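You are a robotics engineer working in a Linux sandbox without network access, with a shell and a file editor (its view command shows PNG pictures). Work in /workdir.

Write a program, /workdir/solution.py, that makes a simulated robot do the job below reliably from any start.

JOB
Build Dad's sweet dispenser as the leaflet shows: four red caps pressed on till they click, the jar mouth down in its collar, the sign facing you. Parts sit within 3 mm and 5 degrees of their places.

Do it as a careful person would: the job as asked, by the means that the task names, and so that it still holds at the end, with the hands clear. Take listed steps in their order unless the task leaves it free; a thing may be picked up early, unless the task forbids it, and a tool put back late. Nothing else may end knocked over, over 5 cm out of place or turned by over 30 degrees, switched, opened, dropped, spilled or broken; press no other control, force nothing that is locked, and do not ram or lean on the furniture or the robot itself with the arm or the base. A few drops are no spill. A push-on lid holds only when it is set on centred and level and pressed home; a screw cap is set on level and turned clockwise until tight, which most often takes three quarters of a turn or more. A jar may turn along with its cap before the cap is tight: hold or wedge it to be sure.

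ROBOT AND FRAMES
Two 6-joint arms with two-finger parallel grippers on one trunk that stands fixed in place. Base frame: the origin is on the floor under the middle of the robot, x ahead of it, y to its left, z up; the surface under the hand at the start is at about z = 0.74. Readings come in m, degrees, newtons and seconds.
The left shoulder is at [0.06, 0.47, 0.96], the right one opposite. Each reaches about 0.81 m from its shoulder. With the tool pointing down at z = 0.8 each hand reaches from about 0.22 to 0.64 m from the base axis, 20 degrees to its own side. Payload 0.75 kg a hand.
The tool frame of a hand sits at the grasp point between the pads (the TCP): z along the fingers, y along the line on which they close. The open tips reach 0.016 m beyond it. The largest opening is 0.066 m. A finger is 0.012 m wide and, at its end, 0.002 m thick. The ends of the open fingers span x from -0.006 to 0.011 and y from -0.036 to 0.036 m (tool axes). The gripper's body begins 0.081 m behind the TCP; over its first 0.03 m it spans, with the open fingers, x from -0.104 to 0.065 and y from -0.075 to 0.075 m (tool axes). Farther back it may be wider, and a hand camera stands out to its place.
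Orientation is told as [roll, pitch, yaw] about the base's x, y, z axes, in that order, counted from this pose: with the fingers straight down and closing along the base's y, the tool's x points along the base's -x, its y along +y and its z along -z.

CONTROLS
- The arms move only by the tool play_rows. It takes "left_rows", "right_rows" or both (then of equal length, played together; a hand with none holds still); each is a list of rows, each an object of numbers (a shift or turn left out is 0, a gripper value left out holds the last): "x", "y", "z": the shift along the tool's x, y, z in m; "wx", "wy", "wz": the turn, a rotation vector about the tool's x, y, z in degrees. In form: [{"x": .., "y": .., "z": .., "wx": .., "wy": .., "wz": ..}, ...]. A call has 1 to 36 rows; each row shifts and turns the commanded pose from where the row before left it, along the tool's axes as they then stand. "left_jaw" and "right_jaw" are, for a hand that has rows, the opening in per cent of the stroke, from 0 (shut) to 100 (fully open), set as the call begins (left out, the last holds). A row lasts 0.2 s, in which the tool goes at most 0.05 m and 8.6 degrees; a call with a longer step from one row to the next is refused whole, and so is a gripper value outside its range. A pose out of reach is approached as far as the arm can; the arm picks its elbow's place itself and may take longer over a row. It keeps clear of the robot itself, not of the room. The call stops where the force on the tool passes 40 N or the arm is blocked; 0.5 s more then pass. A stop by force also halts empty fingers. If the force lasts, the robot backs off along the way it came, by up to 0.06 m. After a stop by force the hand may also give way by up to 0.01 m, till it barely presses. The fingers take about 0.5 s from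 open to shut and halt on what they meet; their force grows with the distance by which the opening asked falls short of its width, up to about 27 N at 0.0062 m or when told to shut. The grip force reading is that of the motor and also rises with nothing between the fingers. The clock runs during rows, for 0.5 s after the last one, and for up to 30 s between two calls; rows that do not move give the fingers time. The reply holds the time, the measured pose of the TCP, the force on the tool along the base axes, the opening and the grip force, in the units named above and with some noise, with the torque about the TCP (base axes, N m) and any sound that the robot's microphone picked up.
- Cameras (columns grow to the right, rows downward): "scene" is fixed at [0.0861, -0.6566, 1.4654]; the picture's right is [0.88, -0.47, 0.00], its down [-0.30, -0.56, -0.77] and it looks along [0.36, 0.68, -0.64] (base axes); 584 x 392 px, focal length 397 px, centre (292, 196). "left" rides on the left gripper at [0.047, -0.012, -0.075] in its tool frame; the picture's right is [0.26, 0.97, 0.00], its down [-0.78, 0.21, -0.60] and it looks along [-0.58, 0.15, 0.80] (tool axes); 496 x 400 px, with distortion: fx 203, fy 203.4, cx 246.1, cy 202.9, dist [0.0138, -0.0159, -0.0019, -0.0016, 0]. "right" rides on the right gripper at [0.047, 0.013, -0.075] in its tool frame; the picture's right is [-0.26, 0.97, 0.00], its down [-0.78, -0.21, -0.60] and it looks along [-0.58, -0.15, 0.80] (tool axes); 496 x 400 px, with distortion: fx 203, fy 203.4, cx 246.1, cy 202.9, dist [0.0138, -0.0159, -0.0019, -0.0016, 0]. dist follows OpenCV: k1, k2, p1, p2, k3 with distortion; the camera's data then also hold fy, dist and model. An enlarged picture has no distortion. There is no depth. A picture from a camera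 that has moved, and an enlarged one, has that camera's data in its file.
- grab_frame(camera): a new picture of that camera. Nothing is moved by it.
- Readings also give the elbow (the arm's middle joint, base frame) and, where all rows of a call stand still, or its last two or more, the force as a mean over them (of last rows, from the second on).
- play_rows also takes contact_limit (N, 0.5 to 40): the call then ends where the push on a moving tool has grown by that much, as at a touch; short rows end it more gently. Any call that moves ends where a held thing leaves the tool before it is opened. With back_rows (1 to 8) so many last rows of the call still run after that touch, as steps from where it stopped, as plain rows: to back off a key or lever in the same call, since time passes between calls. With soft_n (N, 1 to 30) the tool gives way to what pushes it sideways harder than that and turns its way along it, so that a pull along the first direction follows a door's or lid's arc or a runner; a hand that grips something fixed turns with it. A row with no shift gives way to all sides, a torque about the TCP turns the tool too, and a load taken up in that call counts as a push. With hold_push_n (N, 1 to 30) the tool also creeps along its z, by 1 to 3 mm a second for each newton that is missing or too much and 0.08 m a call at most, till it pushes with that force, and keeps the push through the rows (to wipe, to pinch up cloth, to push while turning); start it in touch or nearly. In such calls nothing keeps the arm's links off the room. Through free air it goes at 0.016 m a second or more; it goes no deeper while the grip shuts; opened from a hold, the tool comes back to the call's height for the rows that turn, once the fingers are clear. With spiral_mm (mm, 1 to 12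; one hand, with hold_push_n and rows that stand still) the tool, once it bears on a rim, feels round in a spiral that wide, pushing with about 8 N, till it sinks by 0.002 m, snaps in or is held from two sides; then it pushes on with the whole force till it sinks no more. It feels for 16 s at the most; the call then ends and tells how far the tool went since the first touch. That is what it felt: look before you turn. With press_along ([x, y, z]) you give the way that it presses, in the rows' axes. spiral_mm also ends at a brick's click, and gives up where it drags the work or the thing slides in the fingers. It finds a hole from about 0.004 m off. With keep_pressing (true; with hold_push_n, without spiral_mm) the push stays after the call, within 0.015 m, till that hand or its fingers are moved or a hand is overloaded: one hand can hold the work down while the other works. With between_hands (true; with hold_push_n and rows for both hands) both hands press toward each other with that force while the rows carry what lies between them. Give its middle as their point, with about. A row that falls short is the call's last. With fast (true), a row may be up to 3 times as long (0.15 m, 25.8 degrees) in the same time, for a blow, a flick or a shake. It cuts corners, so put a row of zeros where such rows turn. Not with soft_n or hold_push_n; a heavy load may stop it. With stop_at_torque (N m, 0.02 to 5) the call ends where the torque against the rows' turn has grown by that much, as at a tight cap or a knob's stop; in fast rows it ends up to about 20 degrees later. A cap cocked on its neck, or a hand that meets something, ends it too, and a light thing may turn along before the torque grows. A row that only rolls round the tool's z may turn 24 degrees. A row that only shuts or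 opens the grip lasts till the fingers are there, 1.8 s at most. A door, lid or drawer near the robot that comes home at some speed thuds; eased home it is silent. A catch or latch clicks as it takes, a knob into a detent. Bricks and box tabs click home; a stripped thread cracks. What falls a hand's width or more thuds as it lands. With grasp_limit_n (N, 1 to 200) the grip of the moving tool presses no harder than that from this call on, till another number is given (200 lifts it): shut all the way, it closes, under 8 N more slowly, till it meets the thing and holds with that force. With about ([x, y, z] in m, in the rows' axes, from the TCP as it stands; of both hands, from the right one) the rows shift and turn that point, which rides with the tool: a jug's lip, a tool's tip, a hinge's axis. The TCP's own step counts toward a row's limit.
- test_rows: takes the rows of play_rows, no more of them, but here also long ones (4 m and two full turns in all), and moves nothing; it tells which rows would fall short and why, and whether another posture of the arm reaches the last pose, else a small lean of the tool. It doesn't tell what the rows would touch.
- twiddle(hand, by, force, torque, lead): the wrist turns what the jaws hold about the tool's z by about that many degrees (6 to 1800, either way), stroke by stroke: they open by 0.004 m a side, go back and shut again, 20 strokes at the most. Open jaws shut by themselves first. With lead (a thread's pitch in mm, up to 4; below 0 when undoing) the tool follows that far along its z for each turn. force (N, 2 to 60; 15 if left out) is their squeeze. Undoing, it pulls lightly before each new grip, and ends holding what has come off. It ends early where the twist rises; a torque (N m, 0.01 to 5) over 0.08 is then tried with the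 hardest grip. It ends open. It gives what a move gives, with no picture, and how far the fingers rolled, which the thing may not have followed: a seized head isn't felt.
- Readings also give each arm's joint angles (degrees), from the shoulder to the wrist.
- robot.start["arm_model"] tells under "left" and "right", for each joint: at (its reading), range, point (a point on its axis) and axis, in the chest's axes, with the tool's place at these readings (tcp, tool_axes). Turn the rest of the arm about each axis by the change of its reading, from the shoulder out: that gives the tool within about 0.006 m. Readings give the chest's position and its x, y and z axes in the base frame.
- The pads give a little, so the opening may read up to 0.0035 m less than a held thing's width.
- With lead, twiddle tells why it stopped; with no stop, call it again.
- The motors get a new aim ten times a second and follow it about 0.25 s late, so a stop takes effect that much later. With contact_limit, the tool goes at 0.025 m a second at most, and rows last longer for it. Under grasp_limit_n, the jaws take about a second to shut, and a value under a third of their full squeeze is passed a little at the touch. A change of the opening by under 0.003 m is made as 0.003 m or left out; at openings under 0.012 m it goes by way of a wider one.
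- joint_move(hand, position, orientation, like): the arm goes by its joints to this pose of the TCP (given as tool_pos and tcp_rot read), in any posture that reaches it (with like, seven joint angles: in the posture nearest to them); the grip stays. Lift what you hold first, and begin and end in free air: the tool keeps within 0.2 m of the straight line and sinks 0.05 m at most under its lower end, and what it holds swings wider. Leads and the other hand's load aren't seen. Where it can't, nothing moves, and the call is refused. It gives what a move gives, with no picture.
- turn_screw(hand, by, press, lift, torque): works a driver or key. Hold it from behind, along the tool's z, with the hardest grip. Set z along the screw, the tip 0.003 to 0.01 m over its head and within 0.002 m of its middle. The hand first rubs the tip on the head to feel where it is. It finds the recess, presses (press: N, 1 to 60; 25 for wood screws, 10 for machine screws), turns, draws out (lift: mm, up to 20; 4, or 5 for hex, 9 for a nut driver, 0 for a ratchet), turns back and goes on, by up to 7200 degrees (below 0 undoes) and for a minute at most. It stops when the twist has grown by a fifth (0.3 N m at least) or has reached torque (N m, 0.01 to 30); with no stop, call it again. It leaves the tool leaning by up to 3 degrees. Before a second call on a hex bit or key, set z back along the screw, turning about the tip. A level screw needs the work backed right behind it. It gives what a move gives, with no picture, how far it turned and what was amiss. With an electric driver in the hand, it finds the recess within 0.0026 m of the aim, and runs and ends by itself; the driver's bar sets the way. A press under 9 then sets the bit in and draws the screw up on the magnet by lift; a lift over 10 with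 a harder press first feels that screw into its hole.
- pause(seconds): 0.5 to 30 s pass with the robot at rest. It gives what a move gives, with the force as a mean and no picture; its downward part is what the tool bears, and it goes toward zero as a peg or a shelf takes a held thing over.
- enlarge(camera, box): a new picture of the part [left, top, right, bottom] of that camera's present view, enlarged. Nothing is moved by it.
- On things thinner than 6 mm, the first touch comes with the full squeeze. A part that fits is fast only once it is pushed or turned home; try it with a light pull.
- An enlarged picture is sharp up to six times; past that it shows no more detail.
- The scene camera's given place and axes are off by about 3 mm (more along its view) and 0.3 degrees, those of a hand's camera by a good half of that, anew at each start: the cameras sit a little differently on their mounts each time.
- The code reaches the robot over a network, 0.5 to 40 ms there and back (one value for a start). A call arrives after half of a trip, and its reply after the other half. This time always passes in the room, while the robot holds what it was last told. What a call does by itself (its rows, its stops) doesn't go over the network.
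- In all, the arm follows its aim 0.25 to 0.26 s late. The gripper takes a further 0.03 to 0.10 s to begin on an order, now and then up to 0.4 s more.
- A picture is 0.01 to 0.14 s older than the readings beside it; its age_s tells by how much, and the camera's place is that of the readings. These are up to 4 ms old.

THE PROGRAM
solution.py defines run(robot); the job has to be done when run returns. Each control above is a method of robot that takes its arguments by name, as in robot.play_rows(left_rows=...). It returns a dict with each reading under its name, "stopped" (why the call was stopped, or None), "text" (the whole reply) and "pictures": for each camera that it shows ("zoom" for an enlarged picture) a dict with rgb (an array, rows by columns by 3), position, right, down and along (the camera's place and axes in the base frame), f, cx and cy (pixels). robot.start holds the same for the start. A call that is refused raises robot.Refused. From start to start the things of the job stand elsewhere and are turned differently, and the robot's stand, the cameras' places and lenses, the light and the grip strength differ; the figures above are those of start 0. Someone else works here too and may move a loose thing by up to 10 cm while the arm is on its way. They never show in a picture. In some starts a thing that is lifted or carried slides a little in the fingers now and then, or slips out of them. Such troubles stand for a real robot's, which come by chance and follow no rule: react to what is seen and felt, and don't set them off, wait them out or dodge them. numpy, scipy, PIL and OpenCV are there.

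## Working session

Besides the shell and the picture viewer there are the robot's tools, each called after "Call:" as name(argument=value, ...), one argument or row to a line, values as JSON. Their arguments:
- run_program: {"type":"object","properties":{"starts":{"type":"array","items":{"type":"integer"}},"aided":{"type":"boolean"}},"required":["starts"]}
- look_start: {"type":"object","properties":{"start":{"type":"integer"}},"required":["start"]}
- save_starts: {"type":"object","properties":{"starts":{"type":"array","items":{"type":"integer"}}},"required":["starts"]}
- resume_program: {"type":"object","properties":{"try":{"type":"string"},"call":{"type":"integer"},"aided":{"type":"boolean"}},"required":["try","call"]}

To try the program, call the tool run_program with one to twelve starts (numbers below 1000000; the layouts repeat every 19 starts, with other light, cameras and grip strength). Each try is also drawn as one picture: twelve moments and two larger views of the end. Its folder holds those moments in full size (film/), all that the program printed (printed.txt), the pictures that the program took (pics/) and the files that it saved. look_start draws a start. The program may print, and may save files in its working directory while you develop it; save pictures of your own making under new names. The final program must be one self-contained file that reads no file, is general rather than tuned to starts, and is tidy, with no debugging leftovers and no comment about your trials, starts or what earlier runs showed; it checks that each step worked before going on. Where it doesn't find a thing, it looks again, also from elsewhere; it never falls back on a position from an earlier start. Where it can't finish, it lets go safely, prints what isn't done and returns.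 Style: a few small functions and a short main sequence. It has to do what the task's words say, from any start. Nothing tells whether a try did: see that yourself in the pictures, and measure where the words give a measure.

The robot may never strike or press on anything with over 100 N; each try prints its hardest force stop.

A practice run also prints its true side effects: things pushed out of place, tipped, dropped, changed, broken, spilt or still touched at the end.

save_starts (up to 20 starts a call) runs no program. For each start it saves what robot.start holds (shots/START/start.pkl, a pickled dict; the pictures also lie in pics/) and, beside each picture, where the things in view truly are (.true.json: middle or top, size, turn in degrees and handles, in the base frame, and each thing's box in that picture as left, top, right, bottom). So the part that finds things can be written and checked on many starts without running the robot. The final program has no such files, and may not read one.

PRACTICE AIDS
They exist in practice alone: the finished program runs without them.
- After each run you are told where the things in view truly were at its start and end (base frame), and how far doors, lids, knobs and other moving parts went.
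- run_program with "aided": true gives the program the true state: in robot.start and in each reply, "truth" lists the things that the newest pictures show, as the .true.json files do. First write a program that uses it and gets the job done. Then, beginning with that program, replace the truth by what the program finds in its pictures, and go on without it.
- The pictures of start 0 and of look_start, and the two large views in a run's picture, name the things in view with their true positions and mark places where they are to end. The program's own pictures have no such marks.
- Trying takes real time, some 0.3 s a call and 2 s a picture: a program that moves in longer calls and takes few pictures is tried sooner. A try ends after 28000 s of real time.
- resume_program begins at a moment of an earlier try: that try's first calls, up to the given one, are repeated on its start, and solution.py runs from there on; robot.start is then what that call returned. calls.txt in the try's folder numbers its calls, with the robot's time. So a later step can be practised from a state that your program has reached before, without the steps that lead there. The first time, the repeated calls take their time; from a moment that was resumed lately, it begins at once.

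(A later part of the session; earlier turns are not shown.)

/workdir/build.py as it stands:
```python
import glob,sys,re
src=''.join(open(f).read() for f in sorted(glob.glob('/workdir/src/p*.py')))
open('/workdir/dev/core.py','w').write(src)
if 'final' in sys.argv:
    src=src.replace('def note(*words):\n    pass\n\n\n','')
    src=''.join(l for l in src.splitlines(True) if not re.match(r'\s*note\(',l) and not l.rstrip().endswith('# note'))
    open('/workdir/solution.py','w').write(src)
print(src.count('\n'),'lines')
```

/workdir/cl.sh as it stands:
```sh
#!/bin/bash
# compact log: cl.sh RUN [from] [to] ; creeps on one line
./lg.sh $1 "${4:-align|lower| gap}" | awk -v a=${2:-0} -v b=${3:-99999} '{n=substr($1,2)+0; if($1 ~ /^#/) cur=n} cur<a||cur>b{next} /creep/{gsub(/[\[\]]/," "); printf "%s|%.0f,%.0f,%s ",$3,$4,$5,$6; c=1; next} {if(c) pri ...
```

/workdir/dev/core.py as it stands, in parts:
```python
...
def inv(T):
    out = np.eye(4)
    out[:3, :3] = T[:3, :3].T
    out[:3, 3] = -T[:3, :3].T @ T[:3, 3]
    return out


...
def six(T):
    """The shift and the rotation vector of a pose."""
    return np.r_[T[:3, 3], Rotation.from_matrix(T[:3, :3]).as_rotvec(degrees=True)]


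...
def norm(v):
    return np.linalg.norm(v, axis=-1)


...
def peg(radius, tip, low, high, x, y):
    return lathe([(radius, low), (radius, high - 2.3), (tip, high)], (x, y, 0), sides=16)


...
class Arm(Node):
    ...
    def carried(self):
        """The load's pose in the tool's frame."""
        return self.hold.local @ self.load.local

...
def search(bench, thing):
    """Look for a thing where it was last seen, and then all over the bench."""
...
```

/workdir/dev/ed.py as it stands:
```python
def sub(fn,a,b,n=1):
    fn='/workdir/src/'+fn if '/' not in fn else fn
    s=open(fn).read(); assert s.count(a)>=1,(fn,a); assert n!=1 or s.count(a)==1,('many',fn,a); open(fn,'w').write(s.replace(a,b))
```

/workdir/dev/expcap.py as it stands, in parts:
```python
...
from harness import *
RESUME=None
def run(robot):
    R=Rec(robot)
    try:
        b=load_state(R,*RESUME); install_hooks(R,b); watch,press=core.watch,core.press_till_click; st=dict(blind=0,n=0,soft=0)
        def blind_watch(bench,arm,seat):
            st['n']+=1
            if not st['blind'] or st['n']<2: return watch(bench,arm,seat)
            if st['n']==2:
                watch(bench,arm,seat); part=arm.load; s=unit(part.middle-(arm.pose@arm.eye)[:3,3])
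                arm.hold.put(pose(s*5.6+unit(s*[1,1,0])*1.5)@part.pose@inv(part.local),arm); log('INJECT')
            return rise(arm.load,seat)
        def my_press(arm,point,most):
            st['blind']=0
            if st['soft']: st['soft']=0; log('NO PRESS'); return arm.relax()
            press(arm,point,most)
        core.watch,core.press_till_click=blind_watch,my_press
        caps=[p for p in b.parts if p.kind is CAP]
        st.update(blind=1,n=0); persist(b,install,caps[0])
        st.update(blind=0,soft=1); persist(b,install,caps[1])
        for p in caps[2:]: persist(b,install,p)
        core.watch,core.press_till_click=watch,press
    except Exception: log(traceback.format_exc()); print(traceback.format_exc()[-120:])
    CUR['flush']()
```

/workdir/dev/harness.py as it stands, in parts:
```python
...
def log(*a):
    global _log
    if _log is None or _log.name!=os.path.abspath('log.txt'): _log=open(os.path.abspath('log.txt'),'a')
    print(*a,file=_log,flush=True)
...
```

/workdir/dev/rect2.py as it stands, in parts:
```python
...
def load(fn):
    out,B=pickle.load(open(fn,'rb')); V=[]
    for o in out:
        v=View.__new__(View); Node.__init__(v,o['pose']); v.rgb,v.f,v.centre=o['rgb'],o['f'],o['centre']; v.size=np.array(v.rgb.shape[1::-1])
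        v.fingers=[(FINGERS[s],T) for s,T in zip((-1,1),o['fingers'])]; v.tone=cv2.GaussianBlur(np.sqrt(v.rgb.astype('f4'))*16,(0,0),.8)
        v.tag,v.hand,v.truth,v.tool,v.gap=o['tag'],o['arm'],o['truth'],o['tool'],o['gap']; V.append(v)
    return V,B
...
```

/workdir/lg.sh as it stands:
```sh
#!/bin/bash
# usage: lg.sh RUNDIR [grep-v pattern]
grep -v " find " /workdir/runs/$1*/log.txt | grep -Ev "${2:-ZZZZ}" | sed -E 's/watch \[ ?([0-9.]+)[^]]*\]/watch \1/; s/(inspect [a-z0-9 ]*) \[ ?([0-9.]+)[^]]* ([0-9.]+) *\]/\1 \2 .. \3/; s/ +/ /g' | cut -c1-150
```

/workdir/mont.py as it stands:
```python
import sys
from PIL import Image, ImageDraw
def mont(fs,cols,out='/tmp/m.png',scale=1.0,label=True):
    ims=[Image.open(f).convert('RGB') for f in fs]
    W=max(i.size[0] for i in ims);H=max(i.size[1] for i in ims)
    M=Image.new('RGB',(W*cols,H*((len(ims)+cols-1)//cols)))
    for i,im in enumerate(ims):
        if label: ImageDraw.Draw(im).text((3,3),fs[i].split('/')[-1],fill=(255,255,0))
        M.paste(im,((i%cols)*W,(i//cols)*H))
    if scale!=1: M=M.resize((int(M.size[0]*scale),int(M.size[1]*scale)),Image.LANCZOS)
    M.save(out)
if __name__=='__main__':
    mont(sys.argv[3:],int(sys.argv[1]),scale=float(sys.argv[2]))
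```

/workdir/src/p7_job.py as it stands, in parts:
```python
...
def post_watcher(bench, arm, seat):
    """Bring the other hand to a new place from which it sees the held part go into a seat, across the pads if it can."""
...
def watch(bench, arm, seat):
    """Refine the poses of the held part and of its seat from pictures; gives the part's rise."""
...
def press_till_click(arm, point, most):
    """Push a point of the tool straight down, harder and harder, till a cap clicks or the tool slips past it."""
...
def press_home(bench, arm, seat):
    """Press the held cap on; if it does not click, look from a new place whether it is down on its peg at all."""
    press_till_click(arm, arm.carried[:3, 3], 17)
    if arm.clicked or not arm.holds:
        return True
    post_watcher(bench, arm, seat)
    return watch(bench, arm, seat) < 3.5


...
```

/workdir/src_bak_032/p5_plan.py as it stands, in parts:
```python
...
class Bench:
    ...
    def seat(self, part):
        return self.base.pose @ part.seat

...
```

```bash
cd /workdir && sed -n 236,389p src/p5_plan.py
```

```text
# ------------------------------------------------------------------------------------ finding things

STANDING = (6, 6, 0.4, 0.4, 0.4, 6)
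NEARLY = (1.5, 1.5, 1, 0.3, 0.3, 1)
AT_REST = (2, 2, 1.5, 0.3, 0.3, 0.5)
WIDE = (18, 13, 10, 7, 5, 3, 2, 1.5, 1.2)
SURE, LIKELY = 0.62, 0.66


def spread_for(view, point, step):
    """How many pixels half a step at this point makes."""
    return max(2.0, 0.6 * step * view.f / apply(inv(view.pose), point)[2])


def is_taken(bench, thing):
    """Whether a part stands where another one is known to be."""
    return thing in bench.parts and any(t is not thing and t in bench.parts and norm(t.middle - thing.middle) < 11 for t in bench.known())


def shows_most(bench, view, thing):
    return Edges(view, thing, [t for t in bench.known() if thing not in t.chain()]).shown > 0.55


def likeness(bench, views, thing):
    """How well the views bear out a thing where it stands; one view alone does not do."""
    T, scores = thing.pose, []
    for view in views:
        if shows_most(bench, view, thing):
            score = fit([view], [thing], {thing: NEARLY}, bench.known(), (2.5, 2, 1.5, 1.2))
            scores.append(score * min(1.0, 0.5 + view.tinted(thing)))
            thing.put(T)
    return sum(scores) / max(len(scores), 1.6)


def standing_poses(bench, view, thing, centre, reach):
    """The likeliest poses of a thing that stands anywhere within reach of a point."""
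    step = np.clip(thing.shape.radius / 8, 2.5, 5)
    shifts = grid(reach, step)
    if thing in bench.parts:
        shifts[:, 2] = bench.floor(shifts + centre) - TABLE
        shifts = shifts[shifts[:, 0] + centre[0] < bench.tray_of(thing).pose[0, 3] + 165]
        for other in (t for t in bench.parts if t.local is not None and t is not thing):
            shifts = shifts[norm(shifts[:, :2] + centre[:2] - other.middle[:2]) > 14]
    yaws = np.arange(0, 360 / len(thing.kind.twins), 15 if thing.kind.twins is ANY_TURN else 6)
    yaws = span(24, 3) - 90 if thing in bench.trays else yaws
    turns = [flat(*centre[:2], TABLE - thing.shape.corners[:, 2].min(), yaw) for yaw in yaws]
    return rank_poses(view, thing, turns, shifts, spread_for(view, centre, step), 3)


def guesses(bench, views, thing, centre, reach):
    """Lists of (view, pose) to try, each with the likeness it needs: in the rack, where last seen, and anywhere."""
    if thing in bench.parts and bench.tray_of(thing).local is None:
        return
    if thing.kind in RACK_SLOTS:
        yield itertools.product(views, [slot.pose for slot in bench.slots(thing)]), LIKELY - 0.14 * thing.kind.clear
    if thing.local is not None:
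        yield itertools.product(views, [thing.pose]), LIKELY
    if thing.kind not in SHEETS:
        yield [(view, T) for view in views for T in standing_poses(bench, view, thing, centre, reach)], LIKELY


def find(bench, views, thing, centre, reach):
    """Find a thing in the views of a place; False, with its pose as it was, unless they bear one out."""
    before = thing.local, thing.parent
    for tries, needed in guesses(bench, views, thing, centre, reach):
        fitted, scored = [], [(0.0, None)]
        for view, T in tries:
            thing.put(T)
            if not is_taken(bench, thing) and shows_most(bench, view, thing):
                fitted.append((fit([view], [thing], {thing: STANDING}, bench.known()), thing.pose))
        for _, T in sorted(fitted, key=lambda f: -f[0])[:4]:
            thing.put(T)
            scored.append((likeness(bench, views, thing), T))
        score, T = max(scored, key=lambda s: s[0])
        note("  find", thing.name, "%.2f" % score, T is not None and six(T), np.array([s[0] for s in scored]) * 10)
        if score > needed:
            thing.put(T)
            bench.settle(thing)
            return True
        thing.local, thing.parent = before
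    return False


def views_of(bench, arm, centre, reach):
    """Pictures of a place on the table from three sides."""
    views = []
    for sideways, roll in ((15, 35), (-15, -35), (0, 85), (0, 0), (0, -85)):
        if len(views) < 3 and go_and_see(bench, arm, centre, 150 + 1.3 * reach, 12, sideways * arm.side, roll * arm.side):
            views.append(arm.picture(rod(reach, 0, 40, centre), 1.0))
    return views


def find_at(bench, centre, reach, things):
    """Look for things round a point; gives those that are not there."""
    arm = min(bench.arms, key=lambda arm: (arm.load is not None, -arm.side * centre[1]))
    park(bench, arm.other)
    views = views_of(bench, arm, np.r_[centre[:2], TABLE], reach)
    return [thing for thing in things if not find(bench, views, thing, np.r_[centre[:2], TABLE], reach)]


def search(bench, thing):
    """Look for a thing where it was last seen, and then all over the bench."""
    middle = np.mean([tray.pose[:3, 3] for tray in bench.trays], axis=0)
    near = (bench.tray_of(thing) if thing.local is None else thing).middle
    places = [middle + (x, y, 0) for y in (0, 200, -200, 400, -400) for x in (-80, 80)]
    for place in [near] + sorted(places, key=lambda place: norm(place - near)):
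        if not find_at(bench, place, 225 if thing is bench.base else 140, [thing]):
            return
    raise Stuck("the %s is not to be found" % thing.name, thing)


def survey(bench):
    """Find the trays, the loose parts on them and the base."""
    middle = np.r_[np.mean([t.pose[:2, 3] for t in bench.known() if t not in bench.parts], axis=0), TABLE]
    taken = bench.riding(bench.base) + [arm.load for arm in bench.arms]
    for tray, kinds, side in zip(bench.trays, (WOODWORK, FITTINGS), (1, -1)):
        parts = [part for kind in kinds for part in bench.parts if part.kind is kind and part not in taken]
        for shift in ((-15, 0, 0), (-60, -50 * side, 0), (-15, 60 * side, 0)):
            find_at(bench, (middle + (-50, 290 * side, 0) if tray.local is None else tray.middle) + shift, 225, [tray] + parts)
            parts = [part for part in parts if part.local is None]
            if tray.local is not None and not parts:
                break
        if tray.local is None:
            raise Stuck("the %s is not to be found" % tray.name)
    find_at(bench, np.mean([tray.middle for tray in bench.trays], axis=0), 225, [bench.base])


def look_again(bench, arm, thing, reach=14):
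    """Refine a standing thing's pose from where the arm is; False if it is not there."""
    T, view = thing.pose, arm.picture(np.vstack([thing.corners + d for d in box(reach, reach, 0)]))
    if thing.kind.clear and thing.parent in bench.trays:
        return align(bench, view, thing.parent, thing.parent, AT_REST)
    turns = [T] if thing.kind.twins is ANY_TURN else [pose(T[:3, 3], Z * yaw) @ pose(-T[:3, 3]) @ T for yaw in span(reach, 3.5)]
    poses = [T] + rank_poses(view, thing, turns, grid(reach, 1.5), spread_for(view, thing.middle, 1.5), 2)
    score = best_fit(view, thing, poses, STANDING, bench.known())
    note("  look", thing.name, score * 10, six(inv(T) @ thing.pose))
    if score < SURE:
        thing.put(T, thing.parent)
    return score >= SURE


def align(bench, view, root, node, spreads):
    """Move a node until a view shows the base or a tray, with what sits in it, in place; False if it is not seen."""
    results = [(SURE, node.local)]
    for blurs in (WIDE[3:], WIDE):
        if max(score for score, _ in results) < 0.85:
            node.local = results[0][1]
            things = [t for t in bench.riding(root) if not t.kind.clear]
            results.append((fit([view], things, {node: spreads}, bench.known(), blurs), node.local))
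    score, node.local = max(results, key=lambda result: result[0])
    note("  align", np.array([r[0] for r in results[1:]]) * 10, six(inv(results[0][1]) @ node.local))
    return score > SURE
```

```bash
cd /workdir && for r in 039_start71 043_start82 044_start113 044_start96; do echo "== $r"; grep -n -B4 -A7 "STUCK.*\(left the tool\|slipped\)" runs/$r/log.txt | grep -v "align\|creep\|lower" | cut -c1-170 | head -14; done; cat runs/047_start124/printed.txt
```

```text
== 039_start71
108-#161 plan right side board left True 4.3 [   0.     6.6   81.3  116.4 -116.4   20.5]
109-#164   look right side board 9.6 [-0.9 -0.3 -0.  -0.   0.1 -0. ]
110-#168 grasp right side board [ 0.4 -0.   0.1 -0.1  0.1 -0. ]
111-#169  gap 17.3 17.8 [-0.4  0.4 -0.8]
112:#171 STUCK the left arm was stopped: stopped in row 34 (left hand): the held thing left the tool; the commanded pose is now the measured one
113-#185   find right side board 0.00 False [0.]
114-#185   find right side board 0.95 [331.1 -56.3 770.2  -0.1  -0.1  96.1] [0.  9.5 8.9 6.6]
115-#185 plan right side board right True 0.6 [  0.   -1.   83.4 122.  122.  -10.7]
116-#187   look right side board 8.9 [ 0.1 -0.4 -0.1 -0.  -0.   0.2]
117-#191 grasp right side board [-0.4 -0.6  0.7  0.3  0.   0.1]
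118-#192  gap 17.3 17.8 [ 0.2 -0.1  0. ]
== 043_start82
588-#656 plan jar right True 4.8 [   0.    -9.4   80.5 -104.1 -104.1  -37.9]
589-#660   look jar 8.7 [-0.   1.2 -0.2 -0.2 -0.  -0.8]
590-#663 grasp jar [ 0.5  0.9 -0.   0.  -0.2 -0.4]
591-#664  gap 53.6 54 [-0.1 -0.1 -0.4]
592:#666 STUCK the right arm was stopped: stopped in row 6 (right hand): the held thing left the tool; the commanded pose is now the measured one
593-#680   find jar 0.89 [ 319.8 -228.1  745.8    0.3    0.3   70.6] [0.  8.9 8.9 8.8]
594-#680 plan jar right True 5.0 [ -9.4   0.   80.5 169.1   0.   61.6]
595-#683   look jar 8.2 [ 0.4  1.1 -0.   0.   0.6 -0.8]
596-#686 grasp jar [ 0.3 -0.5  0.1 -0.  -0.   0.3]
597-#687  gap 53.6 54 [0.2 0.1 0. ]
== 044_start113
26-#63  drag True [519.9 -29.8 770.3   0.    0.   77.5] [-29.    3.3  -0. ] 0.0 [ 11.9 -10.6  -0.9] 7.4
27-#64  drag 1 [494.4 -29.1 770.3   0.    0.   77.2] [-32.3   5.2  -0. ] 0.0 [ 12.2 -13.9  -2. ] 7.4
28-#66   look base 9.7 [ 2.4 -2.5  0.4  0.1  0.1 -0.9]
29-#66  drag True [477.6 -23.9 770.7   0.1   0.1  76.3] [-25.5   3.9  -0. ] 0.0 [ 12.6 -13.7  -2.1] 7.4
30:#67 STUCK the right arm was stopped: stopped in row 7 (right hand): the held thing left the tool; the commanded pose is now the measured one
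31-#75 plan drag right 1.3 49 [   0.    36.6    5.3  116.4 -116.4   20.5] [375.  -28.5 770.    0.   -0.   76.3]
32-#77   look base 7.3 [ 0.5 -4.8  0.2  0.1  0.1 -0.3]
33-#82 grasp base [ 0.4 -0.1  0.3  0.  -0.1  0.3]
34-#83  gap 49.2 49 [-0.3 -0.1 -0.1]
35-#84  drag 1 [472.6 -31.  770.8   0.    0.   76.1] [-17.9  -0.7  -0. ] 0.0 [ 4.5 -5.9 -0.4] 49.2
36-#86   look base 9.8 [ 0.2 15.3  0.4  0.1  0.1 -0.3]
37-#86  drag True [444.  -29.2 771.3   0.    0.2  74.8] [-26.    5.1  -0. ] 0.1 [ 10.9 -11.   -1.1] 49.2
--
676-#778 plan jar right True 3.3 [   0.     8.1   82.   110.4 -110.4   29.6]
== 044_start96
32-#74  drag True [449.1  11.3 770.9   0.1   0.  -92.1] [-25.2   0.4  -0. ] 0.0 [ 17.4 -12.   -0.9] 7.4
33-#75  drag 1 [427.9  10.7 770.9  -0.   -0.  -92.2] [-26.2  -1.1  -0. ] 0.0 [ 17.2 -11.7  -0.7] 7.4
34-#77   look base 9.1 [-1.2  1.7  0.2 -0.   0.  -0.8]
35-#77  drag True [408.9  13.4 771.1   0.    0.  -92.9] [-24.3   1.1  -0. ] 0.0 [ 15.8 -10.9  -0.8] 7.4
36:#78 STUCK the right arm was stopped: stopped in row 7 (right hand): the held thing left the tool; the commanded pose is now the measured one
37-#86 plan drag left 0.2 49 [   0.    -4.9    6.3 -122.  -122.   -10.7] [365.   15.  770.    0.   -0.  -90.2]
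38-#88   look base 9.7 [ -0.3 -13.7   0.3  -0.   -0.1   0. ]
39-#88 STUCK the base does not stand as planned
40-#95 plan drag left 0.2 49 [   0.    -4.9    6.3 -122.  -122.   -10.7] [365.   15.  770.    0.   -0.  -90.2]
41-#97   look base 9.6 [ 0.2  0.  -0.1 -0.1  0.  -0. ]
42-#101 grasp base [-0.2  0.5 -0.8 -0.2  0.1  0.2]
43-#102  gap 49.3 49 [ 0.4 -0.2 -0.3]
Mishap: the left arm was stopped: stopped in row 7 (left hand): the held thing left the tool; the commanded pose is now the measured one
The dispenser is built.
```

```bash
cd /workdir && python3 - <<'E'
import re,glob,numpy as np
np.set_printoptions(precision=1,suppress=True,linewidth=200)
A=[]
for f in sorted(glob.glob('runs/04[34]_*/log.txt')):
    last=None
    for l in open(f):
        m=re.search(r' watch (\d) ([\d.]+) \[(.*?)\] at \[(.*?)\] rise (\S+)',l)
        if m: last=np.array(m.group(4).split()+[m.group(5)],float)
        if ' press 4 ' in l: A.append(last)
A=np.array(A); q=[50,90,97,100]
print(len(A),'xy',np.percentile(np.hypot(A[:,0],A[:,1]),q),'z',np.percentile(A[:,2],[0]+q),'xyz',np.percentile(np.linalg.norm(A[:,:3],axis=1),q),'tilt',np.percentile(np.hypot(A[:,3],A[:,4]),q))
E
cd dev && python3 - <<'E'
from ed import sub as s0
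sub=lambda a,b:s0('p7_job.py',a,b)
sub('''    """Press the held cap on; if it does not click, look from a new place whether it is down on its peg at all."""
    press_till_click(arm, arm.carried[:3, 3], 17)
    if arm.clicked or not arm.holds:
        return True
    post_watcher(bench, arm, seat)
    return watch(bench, arm, seat) < 3.5
''','''    """Press the held cap on, lightly at first; False if it stays silent and a look from a new place shows it off its peg."""
    for most in (8, 17):
        press_till_click(arm, arm.carried[:3, 3], most)
        if arm.clicked or not arm.holds:
            break
        post_watcher(bench, arm, seat)
        watch(bench, arm, seat)
        off = six(inv(seat.pose) @ arm.load.pose)
        if norm(off[:3]) > 4 or norm(off[3:5]) > 12:
            return False
    return True
''')
E
cd .. && python3 build.py && sed -i "s/if st\['soft'\]: st\['soft'\]=0;/if st['soft']: st['soft']-=1;/; s/st.update(blind=0,soft=1); persist(b,install,caps\[1\])/st.update(blind=0,soft=2); persist(b,install,caps[1]); st.update(blind=1,n=0); persist(b,install,caps[2]); st.update(soft=1)/" dev/expcap.py && sed 's#^RESUME=None#RESUME=("/workdir/runs/044_start108/state_top_plate.pkl",108)#' dev/expcap.py > solution.py && timeout 500 python3 dev/drysol.py 2>&1 | tail -3
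```

```text
70 xy [0.5 0.9 1.9 2.4] z [-1.2  1.5  2.2  2.9  3.2] xyz [1.6 2.5 3.4 3.8] tilt [2.  3.9 5.3 7.8]
1916 lines
    raise Stuck("the %s does not go in" % part.name)
core.Stuck: the cap 1 does not go in
```

Call:
resume_program(
  try="044_start108",
  call=402,
)

```text
start 108: the program ran to its end; ended at 1591 s after 366 calls; force stops 0; side effects: none; picture: runs/055_start108/film.png
truly, at the start (base frame, m): oak dispenser base middle [0.519, 0.018, 0.759], turned -76.0 degrees; sweet chute middle [0.546, 0.23, 0.765], turned -90.0 degrees; grooved side board middle [0.546, 0.345, 0.816], turned -90.0 degrees; grooved side board middle [0.545, 0.415, 0.816], turned -90.0 degrees; dosing drum middle [0.4, 0.262, 0.773], turned -90.0 degrees; dispenser panel middle [0.58, -0.27, 0.78], turned -90.0 degrees; acrylic pane middle [0.58, -0.362, 0.78], turned -90.0 degrees; collared top plate middle [0.425, -0.217, 0.759], turned -136.0 degrees; upturned glass jar middle [0.358, -0.377, 0.793], turned -109.0 degrees; sweet dish middle [0.434, 0.393, 0.755], turned 18.0 degrees; chalkboard sign middle [0.58, -0.178, 0.773], turned -90.0 degrees; dowel cap middle [0.51, -0.162, 0.754], turned -90.0 degrees; dowel cap middle [0.435, -0.367, 0.754], turned 148.0 degrees; dowel cap middle [0.51, -0.222, 0.754], turned -90.0 degrees; dowel cap middle [0.478, -0.338, 0.754], turned -23.0 degrees; fittings tray middle [0.475, -0.27, 0.751], turned -90.0 degrees
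truly, at the end (base frame, m): oak dispenser base middle [0.37, 0.015, 0.759], turned -89.0 degrees; sweet chute middle [0.395, 0.015, 0.789], turned -89.0 degrees; grooved side board middle [0.395, -0.019, 0.824], turned 91.0 degrees; grooved side board middle [0.394, 0.049, 0.824], turned -89.0 degrees; dosing drum middle [0.395, 0.007, 0.844], turned -89.0 degrees; acrylic pane middle [0.361, 0.015, 0.84], turned -89.0 degrees; collared top plate middle [0.395, 0.015, 0.883], turned 91.0 degrees; upturned glass jar middle [0.358, -0.377, 0.793], turned -109.0 degrees; sweet dish middle [0.435, 0.393, 0.755], turned 18.0 degrees; chalkboard sign middle [0.58, -0.178, 0.773], turned -90.0 degrees; dowel cap middle [0.375, -0.02, 0.89], turned -30.0 degrees; dowel cap middle [0.374, 0.049, 0.89], turned 14.0 degrees; dowel cap middle [0.415, -0.019, 0.89], turned 29.0 degrees; dowel cap middle [0.414, 0.05, 0.89], turned -160.0 degrees; woodwork tray middle [0.477, 0.315, 0.759], turned -89.0 degrees; fittings tray middle [0.475, -0.27, 0.751], turned -90.0 degrees
Mishap: the base is not where it was
```

```bash
cd /workdir && ./cl.sh 055_start108 402 999 "align|lower| gap|in hand|look cap|grasp|lifted|lowest" | cut -c1-170 | grep -v "^[0-9-]*\.[0-9]|"
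```

```text
#402 plan cap 1 right False 8.9 [ 0.2 -0.9 21.9 -131.9 101.2 23.3]
#436 plan cap 1 left True 2.4 [ -0.2 -0.9 21.9 -99.4 129.5 17.5]
#451 watch 2 8.4 [-0.4 -0.3 -0.8 -0.3 -4.6 0.1] at [ 1.1 0.7 39.6 4.2 -0.9 -0.1] rise 40.2
#454 watch 2 9.4 [ 0.1 -0.6 -1 0 2.5 0 ] at [-1.4 0.6 20.6 -1.8 0.7 0.6] rise 20.9
INJECT
#474 press 4 [-0.1 0.4 -0.5] [2.4, -2.8, 6.8]
#475 press 7 [ 0.1 1.5 -1.9] [-3.3, 2.4, 7.7]
#479 STUCK the base is not where it was
#492 plan cap 1 left False 6.7 [ -0.6 -3.7 25 -100.3 130.6 15.6]
#512 plan cap 1 left True 2.3 [ -5.7 -3.3 19.8 -166.5 -44.6 -29.4]
#527 watch 2 9.6 [ 0.7 0.1 -0.3 0 -1.1 0.1] at [ 0.2 1.2 36 -0.7 1.2 0 ] rise 36.2
#530 watch 2 9.7 [ 0.2 -0.1 -0.2 0 -0.8 0 ] at [-2 -1.4 17.5 -0.7 1 0.3] rise 17.7
#539 watch 2 9.6 [-0.6 0.2 0.9 -0.4 -5 -0.2] at [-1.2 -0.3 2.9 -3.2 4 -0.3] rise 3.6
#548 watch 2 9.6 [-0.1 0 0.3 -0.1 -2.5 0 ] at [-1 -1.2 0.2 -4.4 4.6 0.2] rise 1.2
#549 press 4 [ 0 2.2 -0.5] [1.1, -1.0, 7.6]
#550 TEXT heard: snap
#550 press 7 [ 0.3 2.5 -1.2] [-1.5, 3.3, 8.9]
#555 plan cap 2 right False 8.2 [ 0.5 -0.8 21.9 -145.6 84 25.7]
#584 plan cap 2 left True 1.8 [ 0 -0.9 21.9 -116.4 116.4 20.5]
#598 watch 2 9.7 [ 0.8 -0.3 -0.7 0.2 0.2 -0.1] at [ 0 -2.5 33.7 -0.6 -0.1 0 ] rise 33.7
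#601 watch 2 9.6 [-0.2 -0.2 -0.1 -0.4 1.6 0.1] at [ 0.3 0.2 22.4 -1.7 0.3 -0.3] rise 22.7
#614 watch 2 9.6 [ 0.5 -0.1 -1.5 -0.4 -2.6 0.2] at [-0.3 0.1 4 -0.2 1.3 0.2] rise 4.2
#624 watch 2 8.9 [0 -0.1 0 -0.2 -0.4 0.1] at [-0.2 0.3 1.1 0.8 1.4 -0.1] rise 1.3
NO PRESS
#628 watch 2 9.3 [ 0.3 -0.1 -0.7 -0.2 -0.4 0.1] at [ 0.1 -0.3 3.1 1.5 1.6 -0.2] rise 3.5
NO PRESS
#632 watch 2 9.2 [-0.4 0.1 0.9 0 0.5 0 ] at [ 0 0.5 3.4 1.2 1.8 -0.4] rise 3.7
#638 inspect cap 2 [9.8] [ 0.2 -0.5 1.2 -0.7 0.6 0.2]
#645 press 4 [-0.6 -0.5 -0.6] [-1.3, 1.5, 7.0]
#646 TEXT heard: snap
#646 press 7 [ 0 1.6 -1.4] [1.0, -1.7, 10.5]
#649 plan cap 3 right True 5.7 [ -7.8 2.1 18.5 168.8 -22.2 45.2]
#664 watch 2 9.7 [ 0.9 -0.3 -0.6 0.2 0.1 0.2] at [-0.7 1.7 36.3 -0.5 1 0 ] rise 36.5
#667 watch 2 9.7 [ 0.1 -0.1 0 0.1 -0.3 -0.1] at [-1.2 -0.4 22 0.1 0.5 -0.4] rise 22.1
INJECT
#679 press 4 [-0.1 -0.4 0.1] [-7.0, -5.1, 7.4]
#680 press 7 [-0.1 -0.6 -0.1] [-6.1, -5.9, 9.5]
#684 watch 2 9.5 [ 2.1 2.3 -6.1 -0.2 -1.3 -0.3] at [-2.6 -2.3 9.1 0.6 1.8 0.2] rise 9.4
#689 watch 2 9.6 [-0.1 -0.1 0.3 1.1 1.6 0.6] at [-2 -0.3 15.2 1.7 -1.8 -0.4] rise 15.6
#704 watch 2 9.5 [-0.1 0 0.2 0.6 1.2 0.2] at [ 0.8 0.7 2 3.3 -3 0.6] rise 2.6
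#712 watch 2 9.5 [0 0 0.1 0.3 -0.3 0.1] at [ 0.2 0.6 1.6 3.8 -2.5 -0.5] rise 2.2
#713 press 4 [-0.2 0.5 -0.1] [-0.7, -0.6, 7.0]
#714 TEXT heard: snap
#714 press 7 [ 0.1 -0.3 -1.1] [6.6, 8.2, 11.1]
#719 plan cap 4 right True 2.1 [ -6.4 -1.7 19.8 -173.3 -22.8 -30.5]
#735 watch 2 9.6 [ 1.6 -0.2 -1.2 -0.2 -0.7 -0.1] at [ 1 2.9 43 -1.3 -0.4 1 ] rise 43.2
#738 watch 2 9.6 [ 0 0 0 -0.1 0.1 -0.1] at [-1.6 -2.3 20.1 -0.2 -0.2 -0.6] rise 20.2
#748 watch 2 9.2 [-0.4 -0.2 0.7 0.1 -0.4 0 ] at [-0.2 -0.6 3.1 0.7 1.3 0 ] rise 3.3
#757 watch 2 9.5 [0 0 0.1 -0.2 0.3 -0.1] at [ 0.1 0.2 1.3 1 1 -0.9] rise 1.5
NO PRESS
#761 watch 2 9.6 [ 0 0.1 0 0.4 -2.4 0.1] at [-0.9 0.3 1.2 0.6 3.7 -1.1] rise 1.8
#762 press 4 [0 -0.5 -0.3] [-3.6, -4.7, 7.4]
#763 TEXT heard: snap
#763 press 7 [-0.2 -0.9 -1.2] [1.7, 1.0, 10.0]
```

```bash
cd /workdir && awk '{n=substr($1,2)+0} n>=448 && n<=492' runs/055_start108/log.txt | grep -v creep | cut -c1-170; cd runs/055_start108/v; python3 ../../../mont.py 2 0.9 478.jpg 479.jpg
```

```text
#451   align [9.] [ 0.5 -0.5  0.7 -0.1 -0.2 -0.1]
#451   align [9.4] [ 1.5 -1.3  0.2  0.  -0.2 -0.3]
#451   in hand [8.3] [-0.6 -0.2 -0.4 -0.2 -3.7  0.1]
#451  watch 2 8.4 [-0.4 -0.3 -0.8 -0.3 -4.6  0.1] at [ 1.1  0.7 39.6  4.2 -0.9 -0.1] rise 40.2
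#452   lower 20.6 [-1.2  1.  19.4  0.5  0.1  0.6]
#454   align [8.7] [-0.4  0.3  0.   0.   0.1 -0. ]
#454   align [9.4] [ 0.7 -0.9  0.   0.  -0.  -0.3]
#454   in hand [7.5 6.9 5.9 7.4 8.7 5.1 8.7 5.9 8.6 5.3 3.5] [ 0.1 -0.6 -1.2  0.1  3.1 -0. ]
#454  watch 2 9.4 [ 0.1 -0.6 -1.   0.   2.5 -0. ] at [-1.4  0.6 20.6 -1.8  0.7  0.6] rise 20.9
#454   lowest 1.0
#474   press 4 [-0.1  0.4 -0.5] [2.4, -2.8, 6.8]
#475   press 7 [ 0.1  1.5 -1.9] [-3.3, 2.4, 7.7]
#479   align [4.7 4.6] [0. 0. 0. 0. 0. 0.]
#479   align [3.1 3.8] [0. 0. 0. 0. 0. 0.]
#479 STUCK the base is not where it was
#492   find base 0.92 [368.6  17.4 770.4  -0.    0.  -88.3] [0.  9.1 9.2 9.2]
#492 plan cap 1 left False 6.7 [  -0.6   -3.7   25.  -100.3  130.6   15.6]
```

View /tmp/m.png

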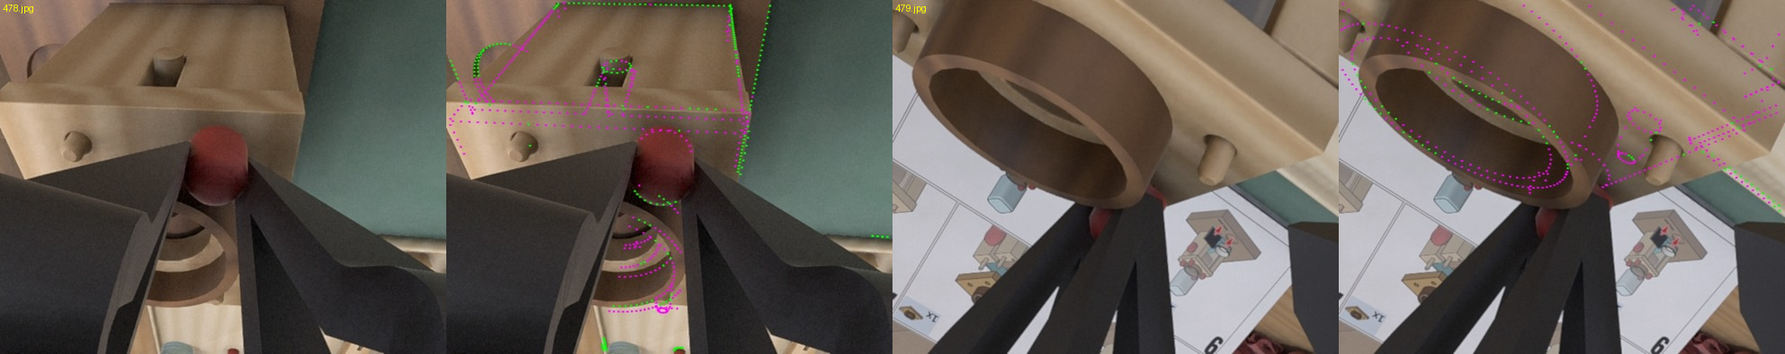

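View /workdir/runs/053_start132/film.png

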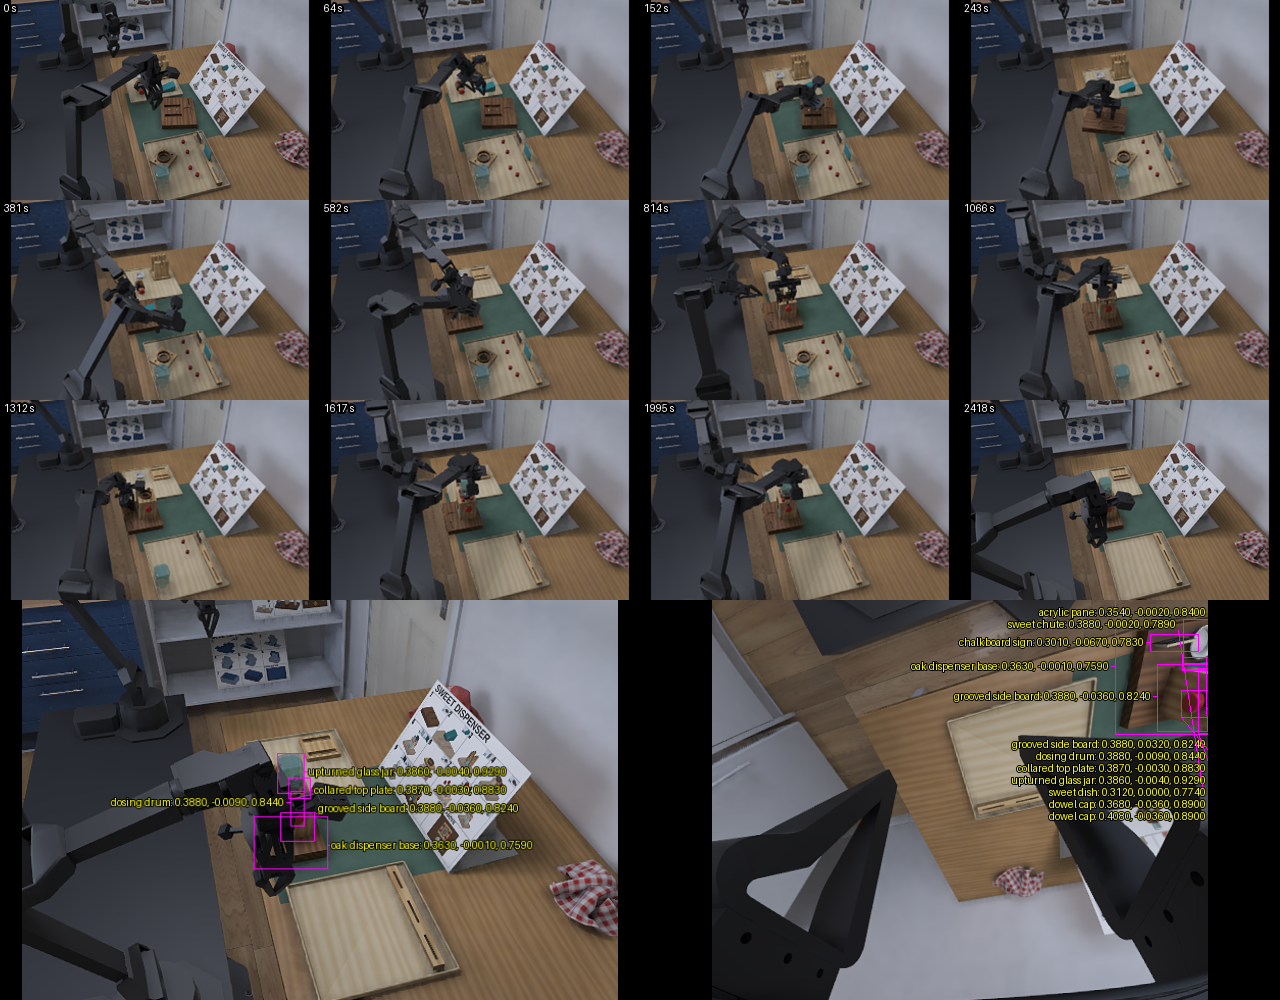

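```bash
cd /workdir; python3 build.py final && python3 dev/lint.py; cp solution.py solution_056.py; rm -rf src_bak_056; cp -r src src_bak_056; ls runs/053_start132/film; ls start0/pics; python3 -c "
import json;d=json.load(open('shots/0/pics/'+sorted(__import__('os').listdir('shots/0/pics'))[-1])) if 0 else None"; ls shots/0 shots/0/pics; head -c 1500 shots/0/pics/*scene.true.json
```

```text
1892 lines
183 functions, longest [(28, 'insert'), (28, 'drag'), (26, 'plan_move'), (26, 'fit'), (24, 'post_watcher')] max width 143
00_0s.png
01_64s.png
02_152s.png
03_243s.png
04_381s.png
05_582s.png
06_814s.png
07_1066s.png
08_1312s.png
09_1617s.png
10_1995s.png
11_2418s.png
000_left.json
000_left.png
000_right.json
000_right.png
000_scene.json
000_scene.png
shots/0:
pics
start.pkl

shots/0/pics:
000_left.json
000_left.png
000_left.true.json
000_right.json
000_right.png
000_right.true.json
000_scene.json
000_scene.png
000_scene.true.json
{"time_s": 0.0, "things": [{"name": "oak dispenser base", "centre": [0.556, 0.034, 0.759], "size": [0.2, 0.17, 0.039], "yaw": -95.0, "tilt": 0, "foot_top_z": [0.74, 0.779], "box": [280, 170, 369, 236]}, {"name": "sweet chute", "centre": [0.545, 0.225, 0.765], "size": [0.048, 0.084, 0.038], "yaw": -90.0, "tilt": 0, "foot_top_z": [0.746, 0.784], "box": [271, 151, 303, 176]}, {"name": "grooved side board", "centre": [0.545, 0.34, 0.816], "size": [0.018, 0.084, 0.132], "yaw": -90.0, "tilt": 0, "foot_top_z": [0.75, 0.882], "box": [257, 112, 283, 152]}, {"name": "grooved side board", "centre": [0.545, 0.41, 0.816], "size": [0.018, 0.084, 0.132], "yaw": -90.0, "tilt": 0, "foot_top_z": [0.75, 0.882], "box": [247, 103, 273, 138]}, {"name": "dosing drum", "centre": [0.399, 0.257, 0.773], "size": [0.107, 0.046, 0.046], "yaw": -90.0, "tilt": 9, "foot_top_z":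 [0.747, 0.799], "box": [232, 158, 250, 183]}, {"name": "dispenser panel", "centre": [0.57, -0.27, 0.78], "size": [0.059, 0.004, 0.06], "yaw": -91.0, "tilt": 0, "foot_top_z": [0.75, 0.809], "box": [391, 250, 412, 284]}, {"name": "acrylic pane", "centre": [0.567, -0.362, 0.78], "size": [0.059, 0.004, 0.06], "yaw": -91.0, "tilt": 0, "foot_top_z": [0.75, 0.809], "box": [418, 282, 443, 316]}, {"name": "collared top plate", "centre": [0.385, -0.237, 0.759], "size": [0.092, 0.084, 0.026], "yaw": -4.0, "tilt": 0, "foot_top_z": [0.746, 0.772], "box": [294, 275, 350, 323]}, {"name": "upturned glass jar", "centre": [0.375, -0.371, 0.793], "size
```

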